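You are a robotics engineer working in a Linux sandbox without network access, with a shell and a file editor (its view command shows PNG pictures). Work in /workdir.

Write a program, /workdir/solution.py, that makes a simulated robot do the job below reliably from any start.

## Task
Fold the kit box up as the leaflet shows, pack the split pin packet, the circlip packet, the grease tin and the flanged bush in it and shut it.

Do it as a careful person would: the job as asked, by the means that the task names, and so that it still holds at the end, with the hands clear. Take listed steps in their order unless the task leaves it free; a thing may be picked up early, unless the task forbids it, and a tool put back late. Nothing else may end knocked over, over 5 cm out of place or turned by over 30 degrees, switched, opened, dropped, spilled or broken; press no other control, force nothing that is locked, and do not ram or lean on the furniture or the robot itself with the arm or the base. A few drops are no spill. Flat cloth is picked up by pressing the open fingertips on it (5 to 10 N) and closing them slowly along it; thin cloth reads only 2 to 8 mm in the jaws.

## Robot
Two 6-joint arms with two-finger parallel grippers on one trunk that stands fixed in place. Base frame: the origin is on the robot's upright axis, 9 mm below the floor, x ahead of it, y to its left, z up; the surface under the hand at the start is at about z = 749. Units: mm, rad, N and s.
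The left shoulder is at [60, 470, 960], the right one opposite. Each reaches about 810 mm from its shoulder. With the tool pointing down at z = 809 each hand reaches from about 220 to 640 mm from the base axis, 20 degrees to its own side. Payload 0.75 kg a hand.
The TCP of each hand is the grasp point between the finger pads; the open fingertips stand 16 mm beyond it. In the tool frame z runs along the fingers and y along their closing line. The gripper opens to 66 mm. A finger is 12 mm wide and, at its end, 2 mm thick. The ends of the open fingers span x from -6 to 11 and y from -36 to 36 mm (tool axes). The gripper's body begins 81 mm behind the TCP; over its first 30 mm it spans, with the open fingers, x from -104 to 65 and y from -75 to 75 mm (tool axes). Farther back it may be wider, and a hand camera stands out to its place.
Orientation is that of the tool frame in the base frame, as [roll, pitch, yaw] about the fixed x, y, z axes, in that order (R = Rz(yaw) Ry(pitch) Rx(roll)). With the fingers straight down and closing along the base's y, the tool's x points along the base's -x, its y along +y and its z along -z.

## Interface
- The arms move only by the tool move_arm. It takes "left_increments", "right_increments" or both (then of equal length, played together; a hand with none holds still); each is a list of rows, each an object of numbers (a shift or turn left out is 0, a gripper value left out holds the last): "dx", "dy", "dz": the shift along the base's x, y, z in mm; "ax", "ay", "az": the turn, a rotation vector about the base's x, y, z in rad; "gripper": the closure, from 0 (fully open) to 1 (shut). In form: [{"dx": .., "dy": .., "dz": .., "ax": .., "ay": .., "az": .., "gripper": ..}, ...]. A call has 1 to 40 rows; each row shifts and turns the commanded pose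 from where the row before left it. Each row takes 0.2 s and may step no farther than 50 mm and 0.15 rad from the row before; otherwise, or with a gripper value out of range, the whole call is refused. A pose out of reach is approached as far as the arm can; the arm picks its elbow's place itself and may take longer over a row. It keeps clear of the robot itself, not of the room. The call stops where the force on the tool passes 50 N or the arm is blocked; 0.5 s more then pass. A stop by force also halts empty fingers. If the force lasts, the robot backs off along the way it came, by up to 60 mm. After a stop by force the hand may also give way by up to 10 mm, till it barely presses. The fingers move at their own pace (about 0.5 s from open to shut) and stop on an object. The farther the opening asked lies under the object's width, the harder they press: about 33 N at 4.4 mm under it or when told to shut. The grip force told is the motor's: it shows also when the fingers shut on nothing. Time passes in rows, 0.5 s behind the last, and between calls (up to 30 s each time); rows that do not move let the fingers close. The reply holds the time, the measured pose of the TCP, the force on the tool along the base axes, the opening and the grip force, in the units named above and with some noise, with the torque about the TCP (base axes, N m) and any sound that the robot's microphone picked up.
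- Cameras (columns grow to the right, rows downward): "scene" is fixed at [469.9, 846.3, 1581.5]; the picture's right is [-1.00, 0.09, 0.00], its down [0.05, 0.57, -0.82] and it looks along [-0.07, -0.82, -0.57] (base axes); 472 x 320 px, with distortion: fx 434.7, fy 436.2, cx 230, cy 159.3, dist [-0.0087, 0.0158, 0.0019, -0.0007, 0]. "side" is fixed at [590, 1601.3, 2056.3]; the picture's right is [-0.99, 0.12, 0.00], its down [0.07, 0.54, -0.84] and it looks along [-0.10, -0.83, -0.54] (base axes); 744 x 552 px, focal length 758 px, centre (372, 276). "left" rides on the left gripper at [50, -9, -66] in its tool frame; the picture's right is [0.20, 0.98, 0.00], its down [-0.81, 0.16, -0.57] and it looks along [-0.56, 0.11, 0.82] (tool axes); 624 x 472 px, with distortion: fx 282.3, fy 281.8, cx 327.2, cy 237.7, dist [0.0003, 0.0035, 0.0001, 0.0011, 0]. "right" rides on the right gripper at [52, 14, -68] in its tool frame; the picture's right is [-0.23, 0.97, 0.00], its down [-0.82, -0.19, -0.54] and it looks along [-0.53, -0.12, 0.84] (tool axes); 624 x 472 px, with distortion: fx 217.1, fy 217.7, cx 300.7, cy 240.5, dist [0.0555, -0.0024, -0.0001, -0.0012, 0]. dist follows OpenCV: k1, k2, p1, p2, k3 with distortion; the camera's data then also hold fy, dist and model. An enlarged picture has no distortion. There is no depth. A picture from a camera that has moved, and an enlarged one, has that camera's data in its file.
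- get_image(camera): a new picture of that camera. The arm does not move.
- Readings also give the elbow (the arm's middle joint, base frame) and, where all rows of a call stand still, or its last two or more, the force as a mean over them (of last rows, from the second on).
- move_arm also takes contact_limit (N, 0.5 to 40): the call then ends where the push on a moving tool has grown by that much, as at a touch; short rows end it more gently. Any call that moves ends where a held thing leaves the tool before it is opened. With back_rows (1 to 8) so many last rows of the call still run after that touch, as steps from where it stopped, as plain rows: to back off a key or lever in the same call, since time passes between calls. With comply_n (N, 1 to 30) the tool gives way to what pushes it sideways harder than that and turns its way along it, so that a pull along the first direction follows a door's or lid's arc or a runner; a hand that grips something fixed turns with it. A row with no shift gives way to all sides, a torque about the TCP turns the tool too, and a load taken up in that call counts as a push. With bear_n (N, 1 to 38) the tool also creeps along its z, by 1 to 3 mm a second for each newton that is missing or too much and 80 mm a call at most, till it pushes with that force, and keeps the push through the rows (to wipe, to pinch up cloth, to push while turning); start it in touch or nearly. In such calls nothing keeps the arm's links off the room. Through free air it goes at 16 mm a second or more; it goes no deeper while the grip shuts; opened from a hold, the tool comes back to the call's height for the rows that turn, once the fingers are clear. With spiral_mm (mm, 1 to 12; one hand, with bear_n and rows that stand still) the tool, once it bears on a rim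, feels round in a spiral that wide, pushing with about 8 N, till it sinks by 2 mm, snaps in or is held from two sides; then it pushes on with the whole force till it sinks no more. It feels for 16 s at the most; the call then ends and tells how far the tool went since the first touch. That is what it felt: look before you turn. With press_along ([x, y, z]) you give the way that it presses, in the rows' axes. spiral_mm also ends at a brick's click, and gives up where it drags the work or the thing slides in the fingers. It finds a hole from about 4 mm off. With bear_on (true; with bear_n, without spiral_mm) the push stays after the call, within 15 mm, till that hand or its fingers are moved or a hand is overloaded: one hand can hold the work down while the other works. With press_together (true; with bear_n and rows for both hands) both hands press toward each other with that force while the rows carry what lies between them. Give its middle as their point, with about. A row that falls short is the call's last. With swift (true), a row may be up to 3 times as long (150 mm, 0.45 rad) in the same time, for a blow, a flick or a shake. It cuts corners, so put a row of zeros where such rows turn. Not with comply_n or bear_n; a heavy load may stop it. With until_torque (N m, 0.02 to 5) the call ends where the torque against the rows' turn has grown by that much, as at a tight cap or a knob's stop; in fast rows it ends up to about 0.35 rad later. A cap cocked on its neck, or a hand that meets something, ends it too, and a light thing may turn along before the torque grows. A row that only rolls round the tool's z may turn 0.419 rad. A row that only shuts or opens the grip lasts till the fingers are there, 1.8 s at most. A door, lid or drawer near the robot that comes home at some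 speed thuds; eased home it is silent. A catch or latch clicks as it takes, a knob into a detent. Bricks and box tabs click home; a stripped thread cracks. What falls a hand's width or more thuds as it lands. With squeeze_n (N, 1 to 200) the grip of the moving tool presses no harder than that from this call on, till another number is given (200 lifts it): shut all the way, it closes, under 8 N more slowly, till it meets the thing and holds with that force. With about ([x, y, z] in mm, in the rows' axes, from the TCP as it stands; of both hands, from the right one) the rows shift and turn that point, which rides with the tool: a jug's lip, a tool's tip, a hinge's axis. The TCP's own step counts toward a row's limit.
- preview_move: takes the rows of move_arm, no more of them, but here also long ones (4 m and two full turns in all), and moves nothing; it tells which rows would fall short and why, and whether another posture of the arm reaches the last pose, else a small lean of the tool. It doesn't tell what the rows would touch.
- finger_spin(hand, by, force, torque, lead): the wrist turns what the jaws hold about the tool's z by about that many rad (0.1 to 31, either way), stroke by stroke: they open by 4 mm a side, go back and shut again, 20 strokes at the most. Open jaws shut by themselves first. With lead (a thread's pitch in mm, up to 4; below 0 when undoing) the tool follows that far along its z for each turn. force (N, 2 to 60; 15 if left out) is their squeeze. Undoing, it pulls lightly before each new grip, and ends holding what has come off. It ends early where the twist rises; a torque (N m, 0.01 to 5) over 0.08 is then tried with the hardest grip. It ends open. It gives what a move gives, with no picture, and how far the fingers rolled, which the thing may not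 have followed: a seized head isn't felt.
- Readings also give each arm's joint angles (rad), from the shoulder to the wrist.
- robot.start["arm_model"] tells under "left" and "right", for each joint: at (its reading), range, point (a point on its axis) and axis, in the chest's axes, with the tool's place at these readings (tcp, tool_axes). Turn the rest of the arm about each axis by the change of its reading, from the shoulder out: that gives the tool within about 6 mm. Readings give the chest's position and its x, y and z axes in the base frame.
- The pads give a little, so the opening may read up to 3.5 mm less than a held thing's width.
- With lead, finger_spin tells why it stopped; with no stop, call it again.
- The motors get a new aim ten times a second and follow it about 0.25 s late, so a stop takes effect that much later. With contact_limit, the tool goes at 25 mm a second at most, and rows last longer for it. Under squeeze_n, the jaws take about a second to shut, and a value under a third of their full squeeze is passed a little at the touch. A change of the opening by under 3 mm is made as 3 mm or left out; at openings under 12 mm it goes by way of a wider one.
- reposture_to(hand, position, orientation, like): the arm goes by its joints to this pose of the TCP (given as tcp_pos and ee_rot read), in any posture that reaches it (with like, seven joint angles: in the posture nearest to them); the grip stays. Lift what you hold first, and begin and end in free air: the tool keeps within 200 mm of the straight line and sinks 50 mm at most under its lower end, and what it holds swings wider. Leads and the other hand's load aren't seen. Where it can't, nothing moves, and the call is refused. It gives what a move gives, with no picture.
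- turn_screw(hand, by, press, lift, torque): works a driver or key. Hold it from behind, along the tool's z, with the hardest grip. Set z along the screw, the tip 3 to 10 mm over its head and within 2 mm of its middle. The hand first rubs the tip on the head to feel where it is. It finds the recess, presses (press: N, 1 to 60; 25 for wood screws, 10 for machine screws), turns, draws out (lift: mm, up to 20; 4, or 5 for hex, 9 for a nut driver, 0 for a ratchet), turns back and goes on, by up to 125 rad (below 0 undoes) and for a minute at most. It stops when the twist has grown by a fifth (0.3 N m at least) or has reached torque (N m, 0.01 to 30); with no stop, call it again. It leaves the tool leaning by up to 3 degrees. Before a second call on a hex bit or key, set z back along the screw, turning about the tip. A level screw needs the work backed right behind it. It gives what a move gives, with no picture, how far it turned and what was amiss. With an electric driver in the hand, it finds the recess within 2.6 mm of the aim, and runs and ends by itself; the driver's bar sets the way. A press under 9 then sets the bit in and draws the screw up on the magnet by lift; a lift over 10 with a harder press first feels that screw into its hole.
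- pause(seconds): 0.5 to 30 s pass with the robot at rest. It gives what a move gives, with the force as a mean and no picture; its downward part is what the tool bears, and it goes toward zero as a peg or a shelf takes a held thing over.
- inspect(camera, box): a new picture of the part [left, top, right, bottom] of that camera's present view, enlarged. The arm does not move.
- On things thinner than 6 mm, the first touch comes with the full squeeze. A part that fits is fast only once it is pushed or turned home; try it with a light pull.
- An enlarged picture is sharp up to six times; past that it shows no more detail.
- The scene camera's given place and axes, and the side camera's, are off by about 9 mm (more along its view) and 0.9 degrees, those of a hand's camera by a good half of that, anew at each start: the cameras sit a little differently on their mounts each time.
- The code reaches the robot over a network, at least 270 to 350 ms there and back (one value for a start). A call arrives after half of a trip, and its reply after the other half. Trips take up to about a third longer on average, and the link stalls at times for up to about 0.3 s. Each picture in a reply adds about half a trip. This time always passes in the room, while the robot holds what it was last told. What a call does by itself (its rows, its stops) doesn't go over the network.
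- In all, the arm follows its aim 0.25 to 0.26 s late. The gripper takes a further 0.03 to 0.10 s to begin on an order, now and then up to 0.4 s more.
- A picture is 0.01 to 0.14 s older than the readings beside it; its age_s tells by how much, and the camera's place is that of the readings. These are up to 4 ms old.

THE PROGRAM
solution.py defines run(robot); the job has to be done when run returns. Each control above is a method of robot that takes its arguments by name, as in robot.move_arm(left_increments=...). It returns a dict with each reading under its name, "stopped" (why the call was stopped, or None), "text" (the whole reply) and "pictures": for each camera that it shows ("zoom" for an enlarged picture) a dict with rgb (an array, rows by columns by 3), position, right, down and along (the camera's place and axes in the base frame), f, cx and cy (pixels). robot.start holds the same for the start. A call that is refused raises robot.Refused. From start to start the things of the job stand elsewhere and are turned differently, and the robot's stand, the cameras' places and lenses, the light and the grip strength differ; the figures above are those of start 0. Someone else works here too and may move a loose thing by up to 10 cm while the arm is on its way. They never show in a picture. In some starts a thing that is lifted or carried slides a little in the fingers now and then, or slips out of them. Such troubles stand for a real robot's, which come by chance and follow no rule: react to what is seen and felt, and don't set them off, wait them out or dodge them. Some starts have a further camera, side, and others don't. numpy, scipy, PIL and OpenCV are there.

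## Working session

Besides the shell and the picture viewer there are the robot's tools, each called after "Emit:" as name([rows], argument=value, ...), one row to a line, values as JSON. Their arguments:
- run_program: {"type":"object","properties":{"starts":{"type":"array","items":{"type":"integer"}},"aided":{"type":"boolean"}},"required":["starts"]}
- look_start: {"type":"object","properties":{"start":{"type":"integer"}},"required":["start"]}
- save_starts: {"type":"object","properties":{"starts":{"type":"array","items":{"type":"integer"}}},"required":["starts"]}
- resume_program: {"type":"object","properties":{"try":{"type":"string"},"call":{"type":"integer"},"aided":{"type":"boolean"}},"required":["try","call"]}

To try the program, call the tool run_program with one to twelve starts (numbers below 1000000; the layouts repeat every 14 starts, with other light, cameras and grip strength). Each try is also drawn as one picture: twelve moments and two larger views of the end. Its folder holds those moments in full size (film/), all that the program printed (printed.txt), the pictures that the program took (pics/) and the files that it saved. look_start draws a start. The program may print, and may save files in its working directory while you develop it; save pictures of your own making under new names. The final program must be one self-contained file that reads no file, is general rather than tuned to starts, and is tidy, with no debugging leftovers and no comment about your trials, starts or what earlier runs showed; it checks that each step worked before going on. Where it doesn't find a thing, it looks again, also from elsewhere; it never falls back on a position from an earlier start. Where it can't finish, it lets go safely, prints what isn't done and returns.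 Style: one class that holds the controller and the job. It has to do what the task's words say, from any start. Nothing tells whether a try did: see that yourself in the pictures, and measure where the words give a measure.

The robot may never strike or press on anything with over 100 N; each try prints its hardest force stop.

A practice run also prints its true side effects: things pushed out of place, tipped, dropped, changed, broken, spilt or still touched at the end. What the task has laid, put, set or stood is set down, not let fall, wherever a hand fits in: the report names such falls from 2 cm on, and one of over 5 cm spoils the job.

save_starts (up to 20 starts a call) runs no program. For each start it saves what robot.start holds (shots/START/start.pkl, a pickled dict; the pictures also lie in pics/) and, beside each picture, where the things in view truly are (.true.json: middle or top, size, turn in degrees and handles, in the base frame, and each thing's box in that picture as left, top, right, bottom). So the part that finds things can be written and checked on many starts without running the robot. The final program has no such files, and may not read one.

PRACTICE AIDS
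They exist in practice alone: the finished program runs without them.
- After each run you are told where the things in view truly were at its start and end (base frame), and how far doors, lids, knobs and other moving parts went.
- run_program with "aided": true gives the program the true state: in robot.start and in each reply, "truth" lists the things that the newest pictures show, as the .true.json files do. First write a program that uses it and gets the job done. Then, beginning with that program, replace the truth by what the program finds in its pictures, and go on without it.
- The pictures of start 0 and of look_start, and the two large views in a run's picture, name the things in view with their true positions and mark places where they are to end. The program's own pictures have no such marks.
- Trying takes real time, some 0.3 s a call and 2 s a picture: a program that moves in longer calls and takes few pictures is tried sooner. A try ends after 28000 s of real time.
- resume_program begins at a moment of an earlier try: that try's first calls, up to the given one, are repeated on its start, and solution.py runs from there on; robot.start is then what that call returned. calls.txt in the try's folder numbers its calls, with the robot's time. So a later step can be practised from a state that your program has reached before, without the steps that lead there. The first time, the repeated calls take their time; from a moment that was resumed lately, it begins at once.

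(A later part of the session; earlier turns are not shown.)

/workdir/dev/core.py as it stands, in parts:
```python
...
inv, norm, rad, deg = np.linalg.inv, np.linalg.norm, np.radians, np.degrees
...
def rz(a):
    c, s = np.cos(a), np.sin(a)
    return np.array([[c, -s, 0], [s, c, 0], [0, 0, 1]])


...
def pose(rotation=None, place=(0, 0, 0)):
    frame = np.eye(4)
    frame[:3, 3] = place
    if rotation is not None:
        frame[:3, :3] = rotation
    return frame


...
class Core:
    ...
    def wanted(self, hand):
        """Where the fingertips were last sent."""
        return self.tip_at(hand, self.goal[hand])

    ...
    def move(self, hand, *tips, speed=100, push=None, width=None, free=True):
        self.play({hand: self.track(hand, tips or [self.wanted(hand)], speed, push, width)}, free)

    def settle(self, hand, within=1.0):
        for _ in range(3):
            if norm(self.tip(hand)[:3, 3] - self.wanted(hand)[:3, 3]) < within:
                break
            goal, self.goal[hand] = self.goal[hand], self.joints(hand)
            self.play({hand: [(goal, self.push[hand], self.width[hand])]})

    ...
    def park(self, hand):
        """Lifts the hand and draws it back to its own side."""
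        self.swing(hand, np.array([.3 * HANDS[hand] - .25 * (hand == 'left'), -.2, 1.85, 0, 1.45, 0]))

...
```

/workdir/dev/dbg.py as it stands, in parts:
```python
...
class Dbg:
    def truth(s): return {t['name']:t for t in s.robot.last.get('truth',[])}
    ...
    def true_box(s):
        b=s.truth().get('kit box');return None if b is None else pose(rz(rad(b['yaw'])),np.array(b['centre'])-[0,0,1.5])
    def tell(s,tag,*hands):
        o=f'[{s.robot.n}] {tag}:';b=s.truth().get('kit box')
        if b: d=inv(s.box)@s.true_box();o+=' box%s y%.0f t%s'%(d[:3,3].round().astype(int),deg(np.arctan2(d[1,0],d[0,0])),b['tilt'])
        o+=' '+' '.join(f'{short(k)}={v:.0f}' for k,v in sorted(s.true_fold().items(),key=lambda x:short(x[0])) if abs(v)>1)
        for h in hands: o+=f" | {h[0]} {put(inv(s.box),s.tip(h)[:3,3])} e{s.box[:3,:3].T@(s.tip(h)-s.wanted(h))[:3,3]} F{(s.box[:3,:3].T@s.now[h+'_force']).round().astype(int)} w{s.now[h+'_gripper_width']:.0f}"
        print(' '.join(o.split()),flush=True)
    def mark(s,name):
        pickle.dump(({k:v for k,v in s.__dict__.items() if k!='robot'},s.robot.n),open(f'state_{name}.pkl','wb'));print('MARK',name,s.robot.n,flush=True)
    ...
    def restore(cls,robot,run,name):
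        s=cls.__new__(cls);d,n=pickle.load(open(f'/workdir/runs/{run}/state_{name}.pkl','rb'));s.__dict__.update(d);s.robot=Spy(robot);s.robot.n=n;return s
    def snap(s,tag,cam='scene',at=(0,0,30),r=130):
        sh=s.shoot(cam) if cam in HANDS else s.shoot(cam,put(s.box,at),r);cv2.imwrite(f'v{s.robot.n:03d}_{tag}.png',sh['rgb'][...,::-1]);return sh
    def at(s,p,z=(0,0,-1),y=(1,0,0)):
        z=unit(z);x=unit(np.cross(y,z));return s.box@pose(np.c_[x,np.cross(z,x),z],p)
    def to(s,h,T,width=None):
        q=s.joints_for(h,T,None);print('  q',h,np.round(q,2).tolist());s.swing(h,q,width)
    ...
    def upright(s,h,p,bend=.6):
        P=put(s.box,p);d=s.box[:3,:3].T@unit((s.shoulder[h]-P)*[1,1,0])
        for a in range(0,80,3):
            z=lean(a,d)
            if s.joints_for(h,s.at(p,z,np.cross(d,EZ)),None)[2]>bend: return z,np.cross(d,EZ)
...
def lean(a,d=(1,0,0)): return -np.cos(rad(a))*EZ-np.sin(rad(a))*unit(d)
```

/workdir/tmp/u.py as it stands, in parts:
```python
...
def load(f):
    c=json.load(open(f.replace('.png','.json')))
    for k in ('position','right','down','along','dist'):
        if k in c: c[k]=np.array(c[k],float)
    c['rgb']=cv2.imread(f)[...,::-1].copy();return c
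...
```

```bash
cd /workdir && sed -n 255,290p dev/core.py; ls runs; ls start0/pics; cat tmp/mont.py; python3 - <<'E'
import json
t=json.load(open('shots/2/pics/000_scene.true.json')) 
t=t if isinstance(t,list) else t.get('things',t)
for x in t: print(json.dumps(x)[:420])
E
```

```text
        """After a stop the commanded pose is unknown: take it up again from the readings."""
        self.goal[hand], self.aim[hand] = self.joints(hand), self.reading(hand)
        self.push[hand] = np.zeros(3)
        self.lag[hand][:6] = 0
        self.lag_spread[hand][:6, :6] += np.diag([15, 15, 15, 40, 40, 40]) ** 2

    def track(self, hand, tips, speed, push=None, width=None):
        """Rows through the fingertip poses, eased in and out; push and width change on the way."""
        tips = [self.wanted(hand)] + list(tips)
        cost = [max(norm(b[:3, 3] - a[:3, 3]) / speed,
                    norm(turn_of(b[:3, :3] @ a[:3, :3].T)) / min(.5, speed / 60), 1e-3)
                for a, b in zip(tips, tips[1:])]
        marks = np.r_[0, np.cumsum(cost)]
        count = int(np.ceil(marks[-1] / .2)) + 2
        pace = np.minimum(1, np.minimum(np.arange(1, count + 1) / 2, np.arange(count, 0, -1) / 3))
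        shares = np.cumsum(pace) / pace.sum()
        push = self.push[hand] if push is None else np.array(push, float)
        widths = np.atleast_1d(self.width[hand] if width is None else width)
        q, track = self.goal[hand], []
        for share in shares:
            at = min(np.interp(share * marks[-1], marks, np.arange(len(tips))), len(tips) - 1 - 1e-9)
            q = self.joints_for(hand, blend(tips[int(at)], tips[int(at) + 1], at % 1), q)
            if (q < LOW).any() or (q > HIGH).any():
                raise RuntimeError(f'the {hand} hand cannot reach {np.round(q, 2)}')
            track.append((q, self.push[hand] + share * (push - self.push[hand]),
                          np.interp(at - 1, np.arange(len(widths)), widths)))
        return track

    def move(self, hand, *tips, speed=100, push=None, width=None, free=True):
        self.play({hand: self.track(hand, tips or [self.wanted(hand)], speed, push, width)}, free)

    def settle(self, hand, within=1.0):
        for _ in range(3):
            if norm(self.tip(hand)[:3, 3] - self.wanted(hand)[:3, 3]) < within:
                break
            goal, self.goal[hand] = self.goal[hand], self.joints(hand)
002_start13
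003_start13
004_start8
005_start3
005_start8
006_start8
007_start2
008_start2
009_start2
010_start2
011_start2
012_start2
000_left.json
000_left.png
000_right.json
000_right.png
000_scene.json
000_scene.png
000_side.json
000_side.png
import sys
from PIL import Image, ImageDraw
def mont(fs,out,n=3,s=1.0,label=True):
    ims=[Image.open(f).convert('RGB') for f in fs]
    ims=[im.resize((int(im.size[0]*s),int(im.size[1]*s)),Image.LANCZOS) for im in ims]
    w=max(i.size[0] for i in ims);h=max(i.size[1] for i in ims)
    W=Image.new('RGB',(w*n,h*((len(ims)+n-1)//n)))
    for i,im in enumerate(ims):
        W.paste(im,((i%n)*w,(i//n)*h))
        if label: ImageDraw.Draw(W).text(((i%n)*w+3,(i//n)*h+3),fs[i].replace('runs/','').replace('pics/','')[-40:],fill=(255,255,0))
    W.save(out)
if __name__=='__main__':
    mont(sys.argv[4:],sys.argv[1],int(sys.argv[2]),float(sys.argv[3]))
{"name": "kit box", "centre": [290.0, -85.0, 749.0], "size": [203.0, 143.0, 3.0], "yaw": -145.0, "tilt": 0, "foot_top_z": [748.0, 751.0], "box": [204, 135, 275, 191]}
{"name": "split pin packet", "centre": [535.0, 150.0, 761.0], "size": [62.0, 37.0, 19.0], "yaw": 52.0, "tilt": 0, "foot_top_z": [752.0, 771.0], "box": [199, 243, 220, 273]}
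{"name": "kit box inside", "top": [291.0, -86.0, 751.0], "size": [176.0, 106.0], "yaw": -145.0}
{"name": "circlip packet", "centre": [494.0, 91.0, 761.0], "size": [50.0, 42.0, 18.0], "yaw": -48.0, "tilt": 0, "foot_top_z": [752.0, 770.0], "box": [199, 220, 225, 243]}
{"name": "grease tin", "centre": [477.0, 223.0, 760.0], "size": [45.0, 45.0, 18.0], "yaw": 92.0, "tilt": 0, "foot_top_z": [752.0, 769.0], "box": [240, 258, 262, 281]}
{"name": "flanged bush", "centre": [405.0, 114.0, 760.0], "size": [44.0, 44.0, 18.0], "yaw": 146.0, "tilt": 0, "foot_top_z": [752.0, 769.0], "box": [239, 214, 257, 231]}
{"name": "kit box back wall", "centre": [345.0, -164.0, 749.0], "moves": "turns", "axis": [-0.82, -0.58, 0.0], "pivot": [331.0, -143.0, 749.0], "now": -0.0, "shut_open": [90.0, 0.0], "box": [188, 131, 231, 178]}
{"name": "kit box left side", "centre": [393.0, -12.0, 749.0], "moves": "turns", "axis": [0.58, -0.82, 0.0], "pivot": [373.0, -26.0, 749.0], "now": 0.0, "shut_open": [90.0, 0.0], "box": [198, 178, 252, 204]}
{"name": "kit box left back ear", "centre": [448.0, -91.0, 749.0], "handles": [[452.0, -113.0, 749.0]], "moves": "turns", "axis": [-0.82, -0.58, 0.0], "pivot": [433.0, -68.0, 749.0], "now": 0.0, "shut_open": [90.0, 0.0], "box": [181, 173, 204, 189]}
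{"name": "kit box front wall", "centre": [234.0, -6.0, 749.0], "moves": "turns", "axis": [0.82, 0.58, 0.0], "pivot": [248.0, -26.0, 749.0], "now": -0.0, "shut_open": [90.0, 0.0], "box": [253, 146, 288, 197]}
{"name": "kit box left front ear", "centre": [337.0, 67.0, 749.0], "handles": [[315.0, 80.0, 749.0]], "moves": "turns", "axis": [0.82, 0.58, 0.0], "pivot": [354.0, 44.0, 749.0], "now": -0.0, "shut_open": [90.0, 0.0], "box": [247, 192, 274, 208]}
{"name": "kit box wall top", "centre": [218.0, 17.0, 749.0], "moves": "turns", "axis": [0.82, 0.58, 0.0], "pivot": [220.0, 14.0, 749.0], "now": -0.0, "shut_open": [90.0, 0.0], "box": [272, 156, 290, 197]}
{"name": "kit box lid", "centre": [397.0, -238.0, 749.0], "moves": "turns", "axis": [-0.82, -0.58, 0.0], "pivot": [359.0, -183.0, 749.0], "now": -0.0, "shut_open": [90.0, 0.0], "box": [147, 122, 216, 172]}
{"name": "kit box right side", "centre": [186.0, -157.0, 749.0], "moves": "turns", "axis": [-0.58, 0.82, 0.0], "pivot": [207.0, -143.0, 749.0], "now": 0.0, "shut_open": [90.0, 0.0], "box": [232, 126, 275, 146]}
{"name": "kit box right back ear", "centre": [242.0, -236.0, 749.0], "handles": [[257.0, -250.0, 749.0]], "moves": "turns", "axis": [-0.82, -0.58, 0.0], "pivot": [225.0, -214.0, 749.0], "now": 0.0, "shut_open": [90.0, 0.0], "box": [216, 124, 237, 135]}
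{"name": "kit box left lid wing", "centre": [494.0, -174.0, 749.0], "handles": [[512.0, -175.0, 749.0]], "moves": "turns", "axis": [0.58, -0.82, 0.0], "pivot": [477.0, -182.0, 749.0], "now": 0.0, "shut_open": [90.0, 0.0], "box": [147, 160, 187, 177]}
```

View /workdir/start0/pics/000_side.png

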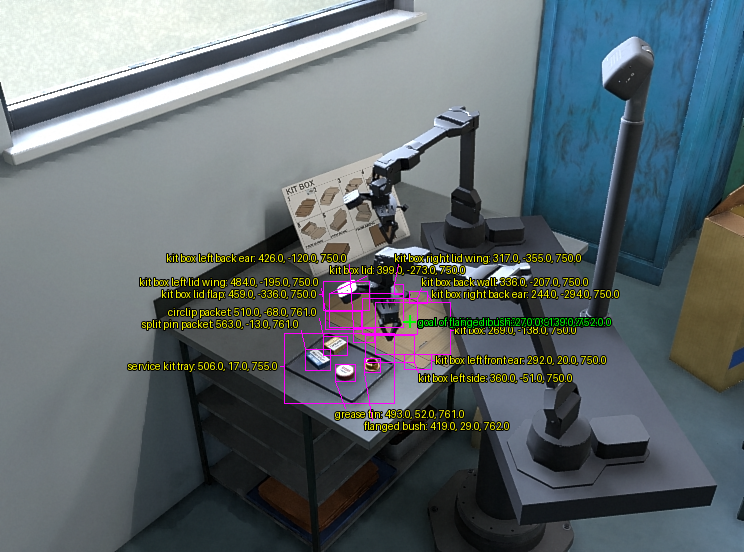

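```bash
cd /workdir && for r in 009 010 011 012; do echo == $r; cut -c1-260 runs/${r}_start2/printed.txt | tail -12; done
```

```text
== 009
  q right [0.93, 0.46, 1.71, 0.01, 1.0, 1.94]
[63] press: box[ 4 -4 1] y-0 t0 | r [ 1.3 39.9 4.4] e[ 1.3 -0.1 1.4] F[ 4 1 16] w66
[64] slid: box[ -3 -20 1] y-7 t0 | r [-1.9 22.1 4.4] e[ -1.9 -17.9 1.4] F[ 3 -5 15] w66
[ 0.1  0.3 -1. ]
  q left [-1.08, 1.01, 0.63, -0.03, 1.27, 0.0]
[70] above: box[ 5 -3 1] y-0 t0 | l [-30.6 0.8 10.1] e[-0.6 0.8 0.1] F[-1 -6 1] w66
[71] press: box[ 5 -3 1] y-0 t0 | l [-32.6 -1.1 4.3] e[-2.6 -1.1 -0.7] F[-1 -5 13] w66
ERROR RuntimeError('the right hand cannot reach [ 1.1 -0.   2.6 -1.2  0.3  3.3]') [('run', 18), ('move', 283), ('track', 277)]
== 010
  q right [0.93, 0.46, 1.71, 0.01, 1.0, 1.94]
[63] press: box[ 4 -4 1] y-0 t0 | r [ 1.3 39.9 4.4] e[ 1.3 -0.1 1.4] F[ 4 1 16] w66
[64] slid: box[ -3 -15 1] y-5 t0 | r [-2.8 29.1 4.5] e[ -2.8 -10.9 1.5] F[ 4 -3 8] w66
[ 0.1  0.3 -0.9]
  q left [-1.06, 1.0, 0.67, -0.03, 1.14, 0.0]
[72] above: box[ 5 -3 1] y-0 t0 | l [-30.1 -0.6 7. ] e[-0.1 -0.6 -3. ] F[ 0 -2 1] w66
[73] press: box[ 5 -3 1] y-0 t0 | l [-31. -1.4 4.5] e[-1. -1.4 -0.5] F[0 1 9] w66
ERROR RuntimeError("a move fell short (right hand out of reach, approached as far as the arm can: row 7 (row 7: the arm would meet the robot's body; short by 3.0 mm and 0.0 rad))") [('run', 18), ('move', 283), ('play', 42), ('play', 248)]
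== 011
(0, 740) 2 robot's body [ 245. -200.  740.]
(0, 780) 2 robot's body [ 207. -200.  780.]
(0, 820) 2 robot's body [ 195. -200.  820.]
(0, 860) free
(90, 700) 2 robot's body [ 255. -200.  700.]
(180, 700) 2 robot's body [ 293. -200.  700.]
top 2 robot's body [ 100. -200.  856.]
  q left [-0.96, 0.6, 1.21, -0.03, 1.37, -0.96]
[344.8  55.2 903. ]
side 1 he other arm [350. -30. 900.]
yaw90 1 he other arm [350. -43. 900.]
yaw-90 1 he other arm [350. -33. 900.]
== 012
  q right [0.92, 1.0, 0.74, 0.02, 1.48, 1.93]
[67] down: box[ 5 -3 1] y-0 t0 | r [-127.3 0.6 2.9] e[0.7 0.6 1.1] F[1 0 9] w65
[68] sq: box[ 6 -3 1] y-0 t0 | r [-124.3 1.4 2.7] e[-1.3 1.4 0.7] F[-4 -2 1] w50
[69] 10: box[ 7 -3 1] y-0 t0 | r [-123. 1.6 8.4] e[-0.9 1.6 0.1] F[-3 -1 3] w50
[70] 30: box[ 6 -2 1] y-0 t0 | r [-120.4 1.5 17.3] e[-1.6 1.5 0.1] F[-2 -2 3] w50
ERROR RuntimeError('the right hand cannot reach [ 1.   0.7  1.8 -1.3  0.3  3.2]') [('run', 13), ('move', 284), ('track', 278)]
```

```bash
cd /workdir && cat > solution.py <<'E'
import sys;sys.path[:0]=['/workdir/dev']
from dbg import *
class X(Dbg,Core): pass
@guarded
def run(robot):
    s=X.restore(robot,'007_start2','cal');R,L='right','left'
    Y=(-1,0,0);off=inv(s.true_box())@s.box
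    s.to(R,s.at((0,40,70),y=Y),66);s.move(R,s.at((0,40,10),y=Y),speed=50)
    s.move(R,s.at((0,40,3),y=Y),speed=15,push=(0,0,-4))
    s.box=s.box@pose(rz(rad(28)),(-30,100,0))
    s.move(R,s.at((0,40,3),y=Y),speed=30);s.tell('slid',R)
    s.move(R,s.at((0,40,90),y=Y),push=(0,0,0));s.box=s.true_box()@off;print(s.truth()['kit box'])
    s.move(R,s.at((130,0,90),lean(0),Y))
    zl,yl=s.upright(L,(-50,0,3));print(zl)
    s.to(L,s.at((-50,0,90),zl,yl),66);s.move(L,s.at((-50,0,10),zl,yl),speed=50);s.settle(L)
    s.move(L,s.at((-50,0,5),zl,yl),speed=15,push=(0,0,-10));s.tell('press',L)
    def tip(a,r,t=0): return s.at((101.5+r*np.cos(rad(a)),0,1.5+r*np.sin(rad(a))),lean(t),Y)
    s.move(R,tip(40,75),width=0);s.move(R,tip(7,58),speed=40);s.settle(R);s.snap('a','scene',(0,50,0),300);s.tell('by',R);s.mark('held')
    s.move(R,tip(0,58),speed=10,push=(0,0,-1));s.tell('down',R)
    s.move(R,tip(0,50),speed=10);s.tell('in',R)
    s.move(R,tip(0,44),speed=10);s.tell('in',R)
    for a in (10,20,40):
        s.move(R,tip(a,44),speed=15,push=(0,0,0),free=False);s.tell(a,R)
    s.snap('c',L)
    s.move(R,tip(40,60),speed=15);s.tell('off',R)
    s.mark('b')
E
```

```text
(no output)
```

Emit:
resume_program(try="007_start2", call=60, aided=true)

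```text
start 2: the program ran to its end; ended at 158 s after 23 calls; force stops 0; side effects: kit box is still touched; picture: runs/013_start2/film.png
truly, at the start (base frame, mm): kit box middle [290.0, -85.0, 749.0], turned -145.0 degrees; split pin packet middle [535.0, 150.0, 761.0], turned 52.0 degrees; kit box inside top [291.0, -86.0, 751.0], turned -145.0 degrees; circlip packet middle [494.0, 91.0, 761.0], turned -48.0 degrees; grease tin middle [477.0, 223.0, 760.0], turned 92.0 degrees; flanged bush middle [405.0, 114.0, 760.0], turned 146.0 degrees; kit box back wall middle [345.0, -164.0, 749.0], turned to -0.0 degrees (shut 90.0, open 0.0); kit box left side middle [393.0, -12.0, 749.0], turned to 0.0 degrees (shut 90.0, open 0.0); kit box left back ear middle [448.0, -91.0, 749.0], turned to 0.0 degrees (shut 90.0, open 0.0); kit box front wall middle [234.0, -6.0, 749.0], turned to -0.0 degrees (shut 90.0, open 0.0); kit box left front ear middle [337.0, 67.0, 749.0], turned to -0.0 degrees (shut 90.0, open 0.0); kit box wall top middle [218.0, 17.0, 749.0], turned to -0.0 degrees (shut 90.0, open 0.0); kit box lid middle [397.0, -238.0, 749.0], turned to -0.0 degrees (shut 90.0, open 0.0); kit box right side middle [186.0, -157.0, 749.0], turned to 0.0 degrees (shut 90.0, open 0.0); kit box right back ear middle [242.0, -236.0, 749.0], turned to 0.0 degrees (shut 90.0, open 0.0); kit box left lid wing middle [494.0, -174.0, 749.0], turned to 0.0 degrees (shut 90.0, open 0.0)
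truly, at the end (base frame, mm): kit box middle [379.0, -134.0, 749.0], turned -133.0 degrees; split pin packet middle [535.0, 150.0, 761.0], turned 52.0 degrees; kit box inside top [380.0, -135.0, 751.0], turned -133.0 degrees; circlip packet middle [494.0, 91.0, 761.0], turned -48.0 degrees; grease tin middle [477.0, 223.0, 760.0], turned 92.0 degrees; flanged bush middle [405.0, 114.0, 760.0], turned 146.0 degrees; kit box right side middle [293.0, -226.0, 749.0], turned to 0.1 degrees (shut 90.0, open 0.0); kit box left side middle [464.0, -41.0, 749.0], turned to 0.0 degrees (shut 90.0, open 0.0); kit box front wall middle [308.0, -68.0, 749.0], turned to 0.0 degrees (shut 90.0, open 0.0); kit box right back ear middle [364.0, -291.0, 749.0], turned to 0.0 degrees (shut 90.0, open 0.0); kit box right front ear middle [222.0, -160.0, 749.0], turned to 0.0 degrees (shut 90.0, open 0.0); kit box back wall middle [449.0, -199.0, 749.0], turned to 0.0 degrees (shut 90.0, open 0.0); kit box left front ear middle [393.0, 25.0, 749.0], turned to 0.0 degrees (shut 90.0, open 0.0); kit box left back ear middle [534.0, -106.0, 749.0], turned to 0.0 degrees (shut 90.0, open 0.0); kit box wall top middle [287.0, -49.0, 749.0], turned to 0.0 degrees (shut 90.0, open 0.0); kit box inner wall middle [267.0, -31.0, 749.0], turned to 0.0 degrees (shut 90.0, open 0.0)
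truly, parts that move: kit box back wall turns from 90 (shut) to 0 (open) degrees: -0 at the start, -0 to -0 on the way, 0 at the end; kit box left side turns from 90 (shut) to 0 (open) degrees: 0 at the start, 0 to 0 on the way, 0 at the end; kit box left back ear turns from 90 (shut) to 0 (open) degrees: 0 at the start, 0 to 0 on the way, 0 at the end; kit box front wall turns from 90 (shut) to 0 (open) degrees: -0 at the start, -0 to -0 on the way, 0 at the end; kit box left front ear turns from 90 (shut) to 0 (open) degrees: -0 at the start, -0 to -0 on the way, 0 at the end; kit box wall top turns from 90 (shut) to 0 (open) degrees: -0 at the start, -0 to -0 on the way, 0 at the end; kit box lid turns from 90 (shut) to 0 (open) degrees: -0 at the start, -0 to -0 on the way, 0 at the end; kit box right side turns from 90 (shut) to 0 (open) degrees: 0 at the start, 0 to 0.1 on the way, 0.1 at the end
  q right [0.93, 0.46, 1.71, 0.01, 1.0, 1.94]
[64] slid: box[-13 -10 1] y-16 t0 | r [-6.2 29. 4.5] e[ -6.2 -11. 1.5] F[ 3 -4 9] w66
{'name': 'kit box', 'centre': [376.0, -135.0, 749.0], 'size': [203.0, 143.0, 3.0], 'yaw': -133.0, 'tilt': 0, 'foot_top_z': [748.0, 751.0]}
[ 0.1  0.4 -0.9]
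  q left [-1.0, 1.01, 0.65, -0.03, 1.09, 0.0]
[72] press: box[ 5 -3 1] y-0 t0 | l [-50.5 -0.4 4.5] e[-0.5 -0.4 -0.5] F[ 1 -1 10] w66
[75] by: box[ 5 -3 1] y-0 t0 | r [159.5 -0.7 8.2] e[ 0.5 -0.7 -0.3] F[-1 1 2] w0
MARK held 75
[76] down: box[ 5 -3 1] y-0 t0 | r [159.3 -0.3 1.8] e[-0.2 -0.3 0.3] F[ 0 -1 2] w0
[77] in: box[ 5 -3 1] y-0 t0 | r [159.1 -0.4 1.5] e[ 7.6 -0.4 -0. ] F[14 0 19] w0
[78] in: box[ 5 -3 1] y-0 t0 | r [159.1 -0.4 1.5] e[13.6 -0.4 -0. ] F[21 0 26] w0
[79] 10: box[ 2 -1 1] y-0 t0 | r [143.8 0.1 8.7] e[-1. 0.1 -0.4] F[ 0 -1 -2] w0
[80] 20: box[ 2 -1 1] y-0 t0 | r [141.4 0.3 15.8] e[-1.4 0.3 -0.8] F[ 0 0 -2] w0
[81] 40: box[ 2 -1 1] y-0 t0 | r [133.9 0.3 30. ] e[-1.3 0.3 0.2] F[ 1 0 -2] w0
[83] off: box[ 2 -1 1] y-0 t0 | r [146.1 0.2 40. ] e[-1.3 0.2 -0. ] F[-3 0 -2] w0
MARK b 83
```

```bash
cd /workdir && cat > solution.py <<'E'
import sys;sys.path[:0]=['/workdir/dev']
from dbg import *
class X(Dbg,Core): pass
@guarded
def run(robot):
    s=X.restore(robot,'013_start2','held');R,L='right','left'
    Y=(-1,0,0)
    def tip(a,r,t=0): return s.at((101.5+r*np.cos(rad(a)),0,2.3+r*np.sin(rad(a))),lean(t),Y)
    s.move(R,tip(0,54),speed=10,free=False);s.tell('down',R)
    s.move(R,tip(0,50),speed=10,free=False);s.tell('in',R)
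    s.move(R,tip(0,45),speed=10,free=False);s.tell('in',R)
    for a in (5,10,20,40):
        s.move(R,tip(a,44),speed=15,free=False);s.tell(a,R)
    s.snap('c',L);s.snap('d',R);s.mark('up')
    s.move(R,tip(40,60),speed=15);s.tell('off',R)
    s.mark('b')
E
```

```text
(no output)
```

Emit:
resume_program(try="013_start2", call=75, aided=true)

```text
start 2: the program ran to its end; ended at 159 s after 10 calls; force stops 0; side effects: kit box is still touched; picture: runs/014_start2/film.png
truly, at the start (base frame, mm): kit box middle [290.0, -85.0, 749.0], turned -145.0 degrees; split pin packet middle [535.0, 150.0, 761.0], turned 52.0 degrees; kit box inside top [291.0, -86.0, 751.0], turned -145.0 degrees; circlip packet middle [494.0, 91.0, 761.0], turned -48.0 degrees; grease tin middle [477.0, 223.0, 760.0], turned 92.0 degrees; flanged bush middle [405.0, 114.0, 760.0], turned 146.0 degrees; kit box back wall middle [345.0, -164.0, 749.0], turned to -0.0 degrees (shut 90.0, open 0.0); kit box left side middle [393.0, -12.0, 749.0], turned to 0.0 degrees (shut 90.0, open 0.0); kit box left back ear middle [448.0, -91.0, 749.0], turned to 0.0 degrees (shut 90.0, open 0.0); kit box front wall middle [234.0, -6.0, 749.0], turned to -0.0 degrees (shut 90.0, open 0.0); kit box left front ear middle [337.0, 67.0, 749.0], turned to -0.0 degrees (shut 90.0, open 0.0); kit box wall top middle [218.0, 17.0, 749.0], turned to -0.0 degrees (shut 90.0, open 0.0); kit box lid middle [397.0, -238.0, 749.0], turned to -0.0 degrees (shut 90.0, open 0.0); kit box right side middle [186.0, -157.0, 749.0], turned to 0.0 degrees (shut 90.0, open 0.0); kit box right back ear middle [242.0, -236.0, 749.0], turned to 0.0 degrees (shut 90.0, open 0.0); kit box left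 lid wing middle [494.0, -174.0, 749.0], turned to 0.0 degrees (shut 90.0, open 0.0)
truly, at the end (base frame, mm): kit box middle [378.0, -133.0, 749.0], turned -133.0 degrees; split pin packet middle [535.0, 150.0, 761.0], turned 52.0 degrees; kit box inside top [380.0, -135.0, 751.0], turned -133.0 degrees; circlip packet middle [494.0, 91.0, 761.0], turned -48.0 degrees; grease tin middle [477.0, 223.0, 760.0], turned 92.0 degrees; flanged bush middle [405.0, 114.0, 760.0], turned 146.0 degrees; kit box right side middle [293.0, -226.0, 750.0], turned to 1.0 degrees (shut 90.0, open 0.0); kit box left side middle [464.0, -41.0, 749.0], turned to 0.0 degrees (shut 90.0, open 0.0); kit box front wall middle [308.0, -68.0, 749.0], turned to 0.0 degrees (shut 90.0, open 0.0); kit box right back ear middle [363.0, -291.0, 750.0], turned to 0.0 degrees (shut 90.0, open 0.0); kit box back wall middle [449.0, -199.0, 749.0], turned to 0.0 degrees (shut 90.0, open 0.0); kit box right front ear middle [221.0, -160.0, 750.0], turned to 0.0 degrees (shut 90.0, open 0.0); kit box left front ear middle [392.0, 25.0, 749.0], turned to 0.0 degrees (shut 90.0, open 0.0); kit box left back ear middle [534.0, -106.0, 749.0], turned to 0.0 degrees (shut 90.0, open 0.0); kit box wall top middle [287.0, -49.0, 749.0], turned to 0.0 degrees (shut 90.0, open 0.0); kit box inner wall middle [267.0, -31.0, 749.0], turned to 0.0 degrees (shut 90.0, open 0.0)
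truly, parts that move: kit box back wall turns from 90 (shut) to 0 (open) degrees: -0 at the start, -0 to -0 on the way, 0 at the end; kit box left side turns from 90 (shut) to 0 (open) degrees: 0 at the start, 0 to 0 on the way, 0 at the end; kit box left back ear turns from 90 (shut) to 0 (open) degrees: 0 at the start, 0 to 0 on the way, 0 at the end; kit box front wall turns from 90 (shut) to 0 (open) degrees: -0 at the start, -0 to -0 on the way, 0 at the end; kit box left front ear turns from 90 (shut) to 0 (open) degrees: -0 at the start, -0 to -0 on the way, 0 at the end; kit box wall top turns from 90 (shut) to 0 (open) degrees: -0 at the start, -0 to -0 on the way, 0 at the end; kit box lid turns from 90 (shut) to 0 (open) degrees: -0 at the start, -0 to -0 on the way, 0 at the end; kit box right side turns from 90 (shut) to 0 (open) degrees: 0 at the start, 0 to 1.2 on the way, 1 at the end
[76] down: box[ 5 -3 1] y-0 t0 | r [155.2 0.2 2.2] e[-0.3 0.2 -0.1] F[ 3 -1 1] w0
[77] in: box[ 5 -3 1] y-0 t0 | r [153. 0.2 2. ] e[ 1.5 0.2 -0.3] F[5 0 4] w0
[78] in: box[ 4 -2 1] y-0 t0 | r [152. 0.1 1.5] e[ 5.5 0.1 -0.8] F[10 1 10] w0
[79] 5: box[ 3 -2 1] y-0 t0 Rs=1 | r [150.4 0.2 3. ] e[ 5.1 0.2 -3.1] F[ 5 1 -3] w0
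[80] 10: box[ 2 -3 1] y-0 t0 | r [145.6 0.2 9.1] e[ 0.8 0.2 -0.9] F[ 0 0 -2] w0
[81] 20: box[ 2 -3 1] y-0 t0 | r [142.5 0.4 16.4] e[-0.3 0.4 -0.9] F[ 0 0 -2] w0
[82] 40: box[ 2 -3 1] y-0 t0 | r [134.5 0.7 29.8] e[-0.7 0.7 -0.8] F[ 1 -1 -3] w0
MARK up 84
[85] off: box[ 2 -3 1] y-0 t0 | r [146.5 -0. 41. ] e[-1. -0. 0.1] F[-3 0 -2] w0
MARK b 85
```

```bash
cd /workdir && cat > solution.py <<'E'
import sys;sys.path[:0]=['/workdir/dev']
from dbg import *
class X(Dbg,Core): pass
@guarded
def run(robot):
    s=X.restore(robot,'013_start2','held');R,L='right','left'
    Y=(-1,0,0)
    s.move(L,pose(place=(0,0,80))@s.wanted(L),push=(0,0,0));s.park(L)
    def span(a,w,z=4.5,x=91): return s.at((x+w/2*np.cos(rad(a)),0,z+w/2*np.sin(rad(a))),lean(-a),Y)
    s.move(R,pose(place=(0,0,20))@s.wanted(R));s.move(R,span(-2.5,64,30),width=64);s.move(R,span(-2.5,64,9),speed=30);s.settle(R)
    s.move(R,span(-2.5,64),speed=10,push=(0,0,-10));s.tell('down',R);s.mark('down');s.snap('a',R)
    s.move(R,span(-2.5,58),speed=10,width=57);s.tell('sq',R);print(s.now['right_grasp_force'])
    for a,w in ((2,54),(10,51),(30,48)):
        s.move(R,span(a,w,x=150-w),speed=15,width=w);s.tell(a,R);print(s.now['right_grasp_force'])
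    s.snap('b',R)
    s.mark('b')
E
```

```text
(no output)
```

Emit:
resume_program(try="013_start2", call=75, aided=true)

```text
start 2: the program ran to its end; ended at 167 s after 14 calls; force stops 0; side effects: kit box is still touched; kit box right side is still touched; picture: runs/015_start2/film.png
truly, at the start (base frame, mm): kit box middle [290.0, -85.0, 749.0], turned -145.0 degrees; split pin packet middle [535.0, 150.0, 761.0], turned 52.0 degrees; kit box inside top [291.0, -86.0, 751.0], turned -145.0 degrees; circlip packet middle [494.0, 91.0, 761.0], turned -48.0 degrees; grease tin middle [477.0, 223.0, 760.0], turned 92.0 degrees; flanged bush middle [405.0, 114.0, 760.0], turned 146.0 degrees; kit box back wall middle [345.0, -164.0, 749.0], turned to -0.0 degrees (shut 90.0, open 0.0); kit box left side middle [393.0, -12.0, 749.0], turned to 0.0 degrees (shut 90.0, open 0.0); kit box left back ear middle [448.0, -91.0, 749.0], turned to 0.0 degrees (shut 90.0, open 0.0); kit box front wall middle [234.0, -6.0, 749.0], turned to -0.0 degrees (shut 90.0, open 0.0); kit box left front ear middle [337.0, 67.0, 749.0], turned to -0.0 degrees (shut 90.0, open 0.0); kit box wall top middle [218.0, 17.0, 749.0], turned to -0.0 degrees (shut 90.0, open 0.0); kit box lid middle [397.0, -238.0, 749.0], turned to -0.0 degrees (shut 90.0, open 0.0); kit box right side middle [186.0, -157.0, 749.0], turned to 0.0 degrees (shut 90.0, open 0.0); kit box right back ear middle [242.0, -236.0, 749.0], turned to 0.0 degrees (shut 90.0, open 0.0); kit box left lid wing middle [494.0, -174.0, 749.0], turned to 0.0 degrees (shut 90.0, open 0.0)
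truly, at the end (base frame, mm): kit box middle [375.0, -132.0, 749.0], turned -132.0 degrees; split pin packet middle [535.0, 150.0, 761.0], turned 52.0 degrees; kit box inside top [376.0, -133.0, 751.0], turned -132.0 degrees; circlip packet middle [494.0, 91.0, 761.0], turned -48.0 degrees; grease tin middle [477.0, 223.0, 760.0], turned 92.0 degrees; flanged bush middle [405.0, 114.0, 760.0], turned 146.0 degrees; kit box right side middle [292.0, -222.0, 763.0], turned to 33.0 degrees (shut 90.0, open 0.0); kit box right back ear middle [363.0, -286.0, 763.0], turned to 0.0 degrees (shut 90.0, open 0.0); kit box right front ear middle [221.0, -156.0, 763.0], turned to 0.0 degrees (shut 90.0, open 0.0); kit box back wall middle [446.0, -197.0, 749.0], turned to 0.0 degrees (shut 90.0, open 0.0); kit box front wall middle [304.0, -67.0, 749.0], turned to 0.0 degrees (shut 90.0, open 0.0); kit box wall top middle [283.0, -48.0, 749.0], turned to 0.0 degrees (shut 90.0, open 0.0); kit box right lid wing middle [437.0, -345.0, 749.0], turned to 0.0 degrees (shut 90.0, open 0.0); kit box inner wall middle [263.0, -29.0, 749.0], turned to 0.0 degrees (shut 90.0, open 0.0); kit box lid middle [513.0, -258.0, 749.0], turned to -0.0 degrees (shut 90.0, open 0.0); kit box left side middle [460.0, -39.0, 749.0], turned to 0.0 degrees (shut 90.0, open 0.0)
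truly, parts that move: kit box back wall turns from 90 (shut) to 0 (open) degrees: -0 at the start, -0 to -0 on the way, 0 at the end; kit box left side turns from 90 (shut) to 0 (open) degrees: 0 at the start, 0 to 0 on the way, 0 at the end; kit box left back ear turns from 90 (shut) to 0 (open) degrees: 0 at the start, 0 to 0 on the way, 0 at the end; kit box front wall turns from 90 (shut) to 0 (open) degrees: -0 at the start, -0 to -0 on the way, 0 at the end; kit box left front ear turns from 90 (shut) to 0 (open) degrees: -0 at the start, -0 to -0 on the way, 0 at the end; kit box wall top turns from 90 (shut) to 0 (open) degrees: -0 at the start, -0 to -0 on the way, 0 at the end; kit box lid turns from 90 (shut) to 0 (open) degrees: -0 at the start, -0 to -0 on the way, -0 at the end; kit box right side turns from 90 (shut) to 0 (open) degrees: 0 at the start, 0 to 33 on the way, 33 at the end
[83] down: box[ 4 -6 1] y-0 t0 | r [121.9 0.3 3.2] e[-1.1 0.3 0. ] F[1 1 8] w64
MARK down 83
[85] sq: box[ 5 -6 1] y1 t0 | r [122.2 0.3 3.1] e[ 2.3 0.3 -0.1] F[ 9 0 16] w58
5.3
[86] 2: box[ 5 -6 1] y1 t0 Rs=5 | r [122.7 0.3 5.4] e[-0.3 0.3 -0. ] F[4 0 8] w56
7.2
[87] 10: box[ 3 -6 1] y1 t0 Rs=13 | r [122.4 0.2 9.1] e[-1.7 0.2 0.1] F[2 1 7] w53
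5.9
[88] 30: box[ 3 -6 1] y1 t0 Rs=33 | r [120.3 0.4 17.2] e[-2.5 0.4 0.7] F[ 5 0 11] w49
2.5
MARK b 89
```

```bash
cd /workdir
cat > solution.py <<'E'
import sys;sys.path[:0]=['/workdir/dev']
from dbg import *
class X(Dbg,Core): pass
@guarded
def run(robot):
    s=X.restore(robot,'015_start2','b');R,L='right','left'
    Y=(-1,0,0)
    def span(a,w,z=4.5,x=91): return s.at((x+w/2*np.cos(rad(a)),0,z+w/2*np.sin(rad(a))),lean(-a),Y)
    s.move(R,span(30,66,x=99),speed=10,width=66);s.tell('open',R)
    s.move(R,span(30,66,z=60,x=99),push=(0,0,0));s.tell('up',R)
    def tip(x,z,t=0): return s.at((x,0,z),lean(t),Y)
    s.move(R,tip(170,70),width=0)
    zl,yl=s.upright(L,(-50,0,3))
    s.to(L,s.at((-50,0,90),zl,yl),66);s.move(L,s.at((-50,0,10),zl,yl),speed=50);s.settle(L)
    s.move(L,s.at((-50,0,5),zl,yl),speed=15,push=(0,0,-15));s.tell('press',L)
    s.move(R,tip(170,6),speed=40);s.settle(R);s.mark('by')
    for x,z in ((140,8),(130,12),(115,20),(100,30),(85,33),(70,28),(60,18)):
        s.move(R,tip(x,z),speed=20,free=False);s.tell(x,R)
        if x<=115:
            s.move(R,tip(x+15,z+25),tip(135,40),tip(145,15),speed=40);s.tell('  off')
            s.move(R,tip(125,25),tip(max(x,100),38),speed=40,free=False)
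E
```

```text
(no output)
```

Emit:
resume_program(try="015_start2", call=89, aided=true)

```text
start 2: the program ran to its end; ended at 236 s after 25 calls; force stops 0; side effects: kit box is still touched; picture: runs/016_start2/film.png
truly, at the start (base frame, mm): kit box middle [290.0, -85.0, 749.0], turned -145.0 degrees; split pin packet middle [535.0, 150.0, 761.0], turned 52.0 degrees; kit box inside top [291.0, -86.0, 751.0], turned -145.0 degrees; circlip packet middle [494.0, 91.0, 761.0], turned -48.0 degrees; grease tin middle [477.0, 223.0, 760.0], turned 92.0 degrees; flanged bush middle [405.0, 114.0, 760.0], turned 146.0 degrees; kit box back wall middle [345.0, -164.0, 749.0], turned to -0.0 degrees (shut 90.0, open 0.0); kit box left side middle [393.0, -12.0, 749.0], turned to 0.0 degrees (shut 90.0, open 0.0); kit box left back ear middle [448.0, -91.0, 749.0], turned to 0.0 degrees (shut 90.0, open 0.0); kit box front wall middle [234.0, -6.0, 749.0], turned to -0.0 degrees (shut 90.0, open 0.0); kit box left front ear middle [337.0, 67.0, 749.0], turned to -0.0 degrees (shut 90.0, open 0.0); kit box wall top middle [218.0, 17.0, 749.0], turned to -0.0 degrees (shut 90.0, open 0.0); kit box lid middle [397.0, -238.0, 749.0], turned to -0.0 degrees (shut 90.0, open 0.0); kit box right side middle [186.0, -157.0, 749.0], turned to 0.0 degrees (shut 90.0, open 0.0); kit box right back ear middle [242.0, -236.0, 749.0], turned to 0.0 degrees (shut 90.0, open 0.0); kit box left lid wing middle [494.0, -174.0, 749.0], turned to 0.0 degrees (shut 90.0, open 0.0)
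truly, at the end (base frame, mm): kit box middle [391.0, -120.0, 749.0], turned -133.0 degrees; split pin packet middle [537.0, 152.0, 761.0], turned 53.0 degrees; kit box inside top [393.0, -121.0, 751.0], turned -133.0 degrees; circlip packet middle [495.0, 93.0, 761.0], turned -47.0 degrees; grease tin middle [478.0, 225.0, 760.0], turned 93.0 degrees; flanged bush middle [407.0, 115.0, 760.0], turned 146.0 degrees; kit box right side middle [305.0, -211.0, 754.0], turned to 11.9 degrees (shut 90.0, open 0.0); kit box left side middle [478.0, -28.0, 749.0], turned to 0.3 degrees (shut 90.0, open 0.0); kit box right back ear middle [375.0, -277.0, 754.0], turned to 0.0 degrees (shut 90.0, open 0.0); kit box front wall middle [321.0, -54.0, 749.0], turned to 0.0 degrees (shut 90.0, open 0.0); kit box right front ear middle [234.0, -144.0, 754.0], turned to 0.0 degrees (shut 90.0, open 0.0); kit box back wall middle [461.0, -186.0, 749.0], turned to 0.0 degrees (shut 90.0, open 0.0); kit box left front ear middle [407.0, 39.0, 749.0], turned to 0.0 degrees (shut 90.0, open 0.0); kit box left back ear middle [547.0, -94.0, 749.0], turned to 0.0 degrees (shut 90.0, open 0.0); kit box wall top middle [301.0, -35.0, 749.0], turned to 0.0 degrees (shut 90.0, open 0.0); kit box inner wall middle [281.0, -16.0, 749.0], turned to 0.0 degrees (shut 90.0, open 0.0)
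truly, parts that move: kit box back wall turns from 90 (shut) to 0 (open) degrees: -0 at the start, -0 to -0 on the way, 0 at the end; kit box left side turns from 90 (shut) to 0 (open) degrees: 0 at the start, 0 to 0.3 on the way, 0.3 at the end; kit box left back ear turns from 90 (shut) to 0 (open) degrees: 0 at the start, 0 to 0 on the way, 0 at the end; kit box front wall turns from 90 (shut) to 0 (open) degrees: -0 at the start, -0 to 0.1 on the way, 0 at the end; kit box left front ear turns from 90 (shut) to 0 (open) degrees: -0 at the start, -0 to -0 on the way, 0 at the end; kit box wall top turns from 90 (shut) to 0 (open) degrees: -0 at the start, -0 to -0 on the way, 0 at the end; kit box lid turns from 90 (shut) to 0 (open) degrees: -0 at the start, -0 to -0 on the way, -0 at the end; kit box right side turns from 90 (shut) to 0 (open) degrees: 0 at the start, 0 to 33 on the way, 11.9 at the end
[90] open: box[-1 -7 1] y1 t0 Rs=12 | r [123.4 0.2 21. ] e[-4.2 0.2 -0. ] F[-5 1 6] w66
[91] up: box[ 0 -7 1] y1 t0 Rs=12 | r [127. -0.6 78.6] e[-0.6 -0.6 2.1] F[ 0 0 -1] w66
  q left [-1.0, 1.01, 0.65, -0.03, 1.09, 0.0]
[96] press: box[ 0 -7 1] y1 t0 Rs=12 | l [-51.3 -1.2 4.6] e[-1.3 -1.2 -0.4] F[ 1 -2 16] w66
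MARK by 97
[98] 140: box[ 0 -6 1] y1 t0 Rs=9 | r [148.4 -0.2 5. ] e[ 8.4 -0.2 -3. ] F[10 1 2] w0
[99] 130: box[-9 -4 1] y-0 t0 Rs=12 | r [139.7 0.3 8.2] e[ 9.7 0.3 -3.8] F[12 2 4] w0
[100] 115: box[-17 -3 1] y-0 t0 Rs=20 | r [129. 0.9 14.8] e[14. 0.9 -5.2] F[18 0 4] w0
[101] off: box[-17 -3 1] y-0 t0 Rs=12
[103] 100: box[-17 -3 1] y-0 t0 Rs=12 | r [100.9 -0.4 29.5] e[ 0.9 -0.4 -0.5] F[3 0 1] w0
[104] off: box[-16 -2 1] y-0 t0 Rs=12
[106] 85: box[-16 -2 1] y-0 t0 Rs=12 | r [85.5 0.1 32.9] e[ 0.5 0.1 -0.1] F[2 0 1] w0
[107] off: box[-16 -2 1] y-0 t0 Rs=12
[109] 70: box[-16 -2 1] y-0 t0 Rs=12 | r [69.3 1.2 28.3] e[-0.7 1.2 0.3] F[3 0 1] w0
[110] off: box[-16 -2 1] y-0 t0 Rs=12
[112] 60: box[-16 -2 1] y-0 t0 Rs=12 | r [59.7 0.2 18.6] e[-0.3 0.2 0.6] F[3 0 1] w0
[113] off: box[-16 -2 1] y-0 t0 Rs=12
```

```bash
cd /workdir && cat > solution.py <<'E'
import sys;sys.path[:0]=['/workdir/dev']
from dbg import *
class X(Dbg,Core): pass
@guarded
def run(robot):
    s=X.restore(robot,'015_start2','b');R,L='right','left'
    Y=(-1,0,0);off=pose(place=(-5,3,-1))
    def span(a,w,z=4.5,x=91): return s.at((x+w/2*np.cos(rad(a)),0,z+w/2*np.sin(rad(a))),lean(-a),Y)
    s.move(R,span(42,47,x=101),span(55,47,x=101),speed=20,width=45,push=(0,0,-5));s.tell(55,R);print(s.now['right_grasp_force'])
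    s.move(R,span(55,66,z=12,x=94),speed=20,width=66,push=(0,0,0));s.tell('open',R)
    s.move(R,span(55,66,z=50,x=80));s.box=s.true_box()@off
    def grip(a,r,t=None): return s.at((101.5+r*np.cos(rad(a)),0,3+r*np.sin(rad(a))),lean(90-a if t is None else t),Y)
    s.move(R,grip(80,90,15));s.move(R,grip(35,24,15),speed=40);s.tell('round',R)
    s.squeeze=15
    s.move(R,grip(45,26,15),grip(60,27,15),grip(75,28),speed=8,width=(35,15,0),free=False);s.tell('pinch',R);s.snap('a',R);s.mark('pinch')
    def check(a): s.move(R,width=40,free=False);s.move(R,free=False);s.tell('  let go')
    check(75)
    s.move(R,width=0,free=False);s.move(R,grip(90,28),speed=20,free=False);s.tell(90,R);check(90)
    s.move(R,width=0,free=False);s.robot.pause(seconds=20);s.tell('held',R);check(90)
    s.robot.pause(seconds=20);s.tell('waited')
    s.move(R,width=0,free=False);s.move(R,grip(110,28),speed=20,free=False);s.tell(110,R);check(110)
    s.move(R,grip(90,28),speed=20);s.move(R,width=0,free=False);s.move(R,free=False);s.mark('up')
    for h in (30,60,100):
        s.move(R,grip(90,28+h),speed=40,free=False);s.tell(f'lift {h}',R)
    s.snap('b','scene',(0,50,0),300)
E
```

```text
(no output)
```

Emit:
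resume_program(try="015_start2", call=89, aided=true)

```text
start 2: the program ran to its end; ended at 266 s after 29 calls; force stops 0; side effects: none; picture: runs/017_start2/film.png
truly, at the start (base frame, mm): kit box middle [290.0, -85.0, 749.0], turned -145.0 degrees; split pin packet middle [535.0, 150.0, 761.0], turned 52.0 degrees; kit box inside top [291.0, -86.0, 751.0], turned -145.0 degrees; circlip packet middle [494.0, 91.0, 761.0], turned -48.0 degrees; grease tin middle [477.0, 223.0, 760.0], turned 92.0 degrees; flanged bush middle [405.0, 114.0, 760.0], turned 146.0 degrees; kit box back wall middle [345.0, -164.0, 749.0], turned to -0.0 degrees (shut 90.0, open 0.0); kit box left side middle [393.0, -12.0, 749.0], turned to 0.0 degrees (shut 90.0, open 0.0); kit box left back ear middle [448.0, -91.0, 749.0], turned to 0.0 degrees (shut 90.0, open 0.0); kit box front wall middle [234.0, -6.0, 749.0], turned to -0.0 degrees (shut 90.0, open 0.0); kit box left front ear middle [337.0, 67.0, 749.0], turned to -0.0 degrees (shut 90.0, open 0.0); kit box wall top middle [218.0, 17.0, 749.0], turned to -0.0 degrees (shut 90.0, open 0.0); kit box lid middle [397.0, -238.0, 749.0], turned to -0.0 degrees (shut 90.0, open 0.0); kit box right side middle [186.0, -157.0, 749.0], turned to 0.0 degrees (shut 90.0, open 0.0); kit box right back ear middle [242.0, -236.0, 749.0], turned to 0.0 degrees (shut 90.0, open 0.0); kit box left lid wing middle [494.0, -174.0, 749.0], turned to 0.0 degrees (shut 90.0, open 0.0)
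truly, at the end (base frame, mm): kit box middle [388.0, -121.0, 749.0], turned -134.0 degrees; split pin packet middle [536.0, 150.0, 761.0], turned 52.0 degrees; kit box inside top [389.0, -122.0, 751.0], turned -134.0 degrees; circlip packet middle [494.0, 92.0, 761.0], turned -48.0 degrees; grease tin middle [477.0, 223.0, 760.0], turned 92.0 degrees; flanged bush middle [405.0, 114.0, 760.0], turned 146.0 degrees; kit box right side middle [301.0, -212.0, 754.0], turned to 10.1 degrees (shut 90.0, open 0.0); kit box right back ear middle [370.0, -278.0, 754.0], turned to -0.2 degrees (shut 90.0, open 0.0); kit box right front ear middle [231.0, -144.0, 753.0], turned to -0.5 degrees (shut 90.0, open 0.0); kit box back wall middle [458.0, -187.0, 749.0], turned to -0.0 degrees (shut 90.0, open 0.0); kit box front wall middle [318.0, -54.0, 749.0], turned to -0.0 degrees (shut 90.0, open 0.0); kit box wall top middle [298.0, -35.0, 749.0], turned to 0.3 degrees (shut 90.0, open 0.0); kit box inner wall middle [278.0, -16.0, 750.0], turned to 0.2 degrees (shut 90.0, open 0.0); kit box right lid wing middle [446.0, -336.0, 749.0], turned to 0.0 degrees (shut 90.0, open 0.0); kit box lid middle [523.0, -250.0, 749.0], turned to 0.0 degrees (shut 90.0, open 0.0); kit box left side middle [475.0, -30.0, 749.0], turned to 0.1 degrees (shut 90.0, open 0.0)
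truly, parts that move: kit box back wall turns from 90 (shut) to 0 (open) degrees: -0 at the start, -1.4 to -0 on the way, -0 at the end; kit box left side turns from 90 (shut) to 0 (open) degrees: 0 at the start, 0 to 0.1 on the way, 0.1 at the end; kit box left back ear turns from 90 (shut) to 0 (open) degrees: 0 at the start, 0 to 0 on the way, 0 at the end; kit box front wall turns from 90 (shut) to 0 (open) degrees: -0 at the start, -0 to 1.3 on the way, -0 at the end; kit box left front ear turns from 90 (shut) to 0 (open) degrees: -0 at the start, -0 to -0 on the way, -0 at the end; kit box wall top turns from 90 (shut) to 0 (open) degrees: -0 at the start, -0 to 0.3 on the way, 0.3 at the end; kit box lid turns from 90 (shut) to 0 (open) degrees: -0 at the start, -0.6 to -0 on the way, 0 at the end; kit box right side turns from 90 (shut) to 0 (open) degrees: 0 at the start, 0 to 33 on the way, 10.1 at the end
[90] 55: box[ 1 -5 1] y-0 t0 Rs=10 | r [112.8 0.4 23.5] e[-1.6 0.4 -0.2] F[5 0 4] w45
0.0
[91] open: box[-7 -6 9] y-1 t3 Rs=10 back=-1 front=1 | r [110.5 -0.4 41.5] e[-2.4 -0.4 2.5] F[-3 0 -2] w66
[94] round: box[ 7 -2 -27] y-0 t0 Rs=10 | r [121.2 -1.4 15.3] e[ 0. -1.4 -1.5] F[-2 1 1] w66
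[95] pinch: box[ 7 -2 -27] y-0 t0 Rs=10 | r [108.7 -0. 29.5] e[-0.1 -0. -0.6] F[2 0 0] w0
MARK pinch 96
[98] let go: box[ 7 -2 -27] y-0 t0 Rs=10
[100] 90: box[ 7 -2 -27] y-0 t0 Rs=10 | r [101.1 -0.7 30.9] e[-0.4 -0.7 -0.1] F[3 0 1] w0
[102] let go: box[ 7 -2 -27] y-0 t0 Rs=10
[104] held: box[ 7 -2 -27] y-0 t0 Rs=10 | r [100.7 -0.7 31. ] e[-0.8 -0.7 -0. ] F[1 0 0] w0
[106] let go: box[ 7 -2 -27] y-0 t0 Rs=10
[107] waited: box[ 7 -2 -27] y-0 t0 Rs=10
[109] 110: box[ 7 -2 -27] y-0 t0 Rs=10 | r [91.8 -0.3 30.5] e[-0.1 -0.3 1.2] F[3 0 1] w0
[111] let go: box[ 7 -2 -27] y-0 t0 Rs=10
MARK up 114
[115] lift 30: box[ 7 -2 -27] y-0 t0 Rs=10 | r [101.2 0.3 60.7] e[-0.3 0.3 -0.3] F[-1 0 -2] w0
[116] lift 60: box[ 7 -2 -27] y-0 t0 Rs=10 | r [101.2 0.7 91.2] e[-0.3 0.7 0.2] F[ 0 0 -2] w0
[117] lift 100: box[ 7 -2 -27] y-0 t0 Rs=10 | r [102. 0.3 131.4] e[0.5 0.3 0.4] F[ 1 -1 -2] w0
```

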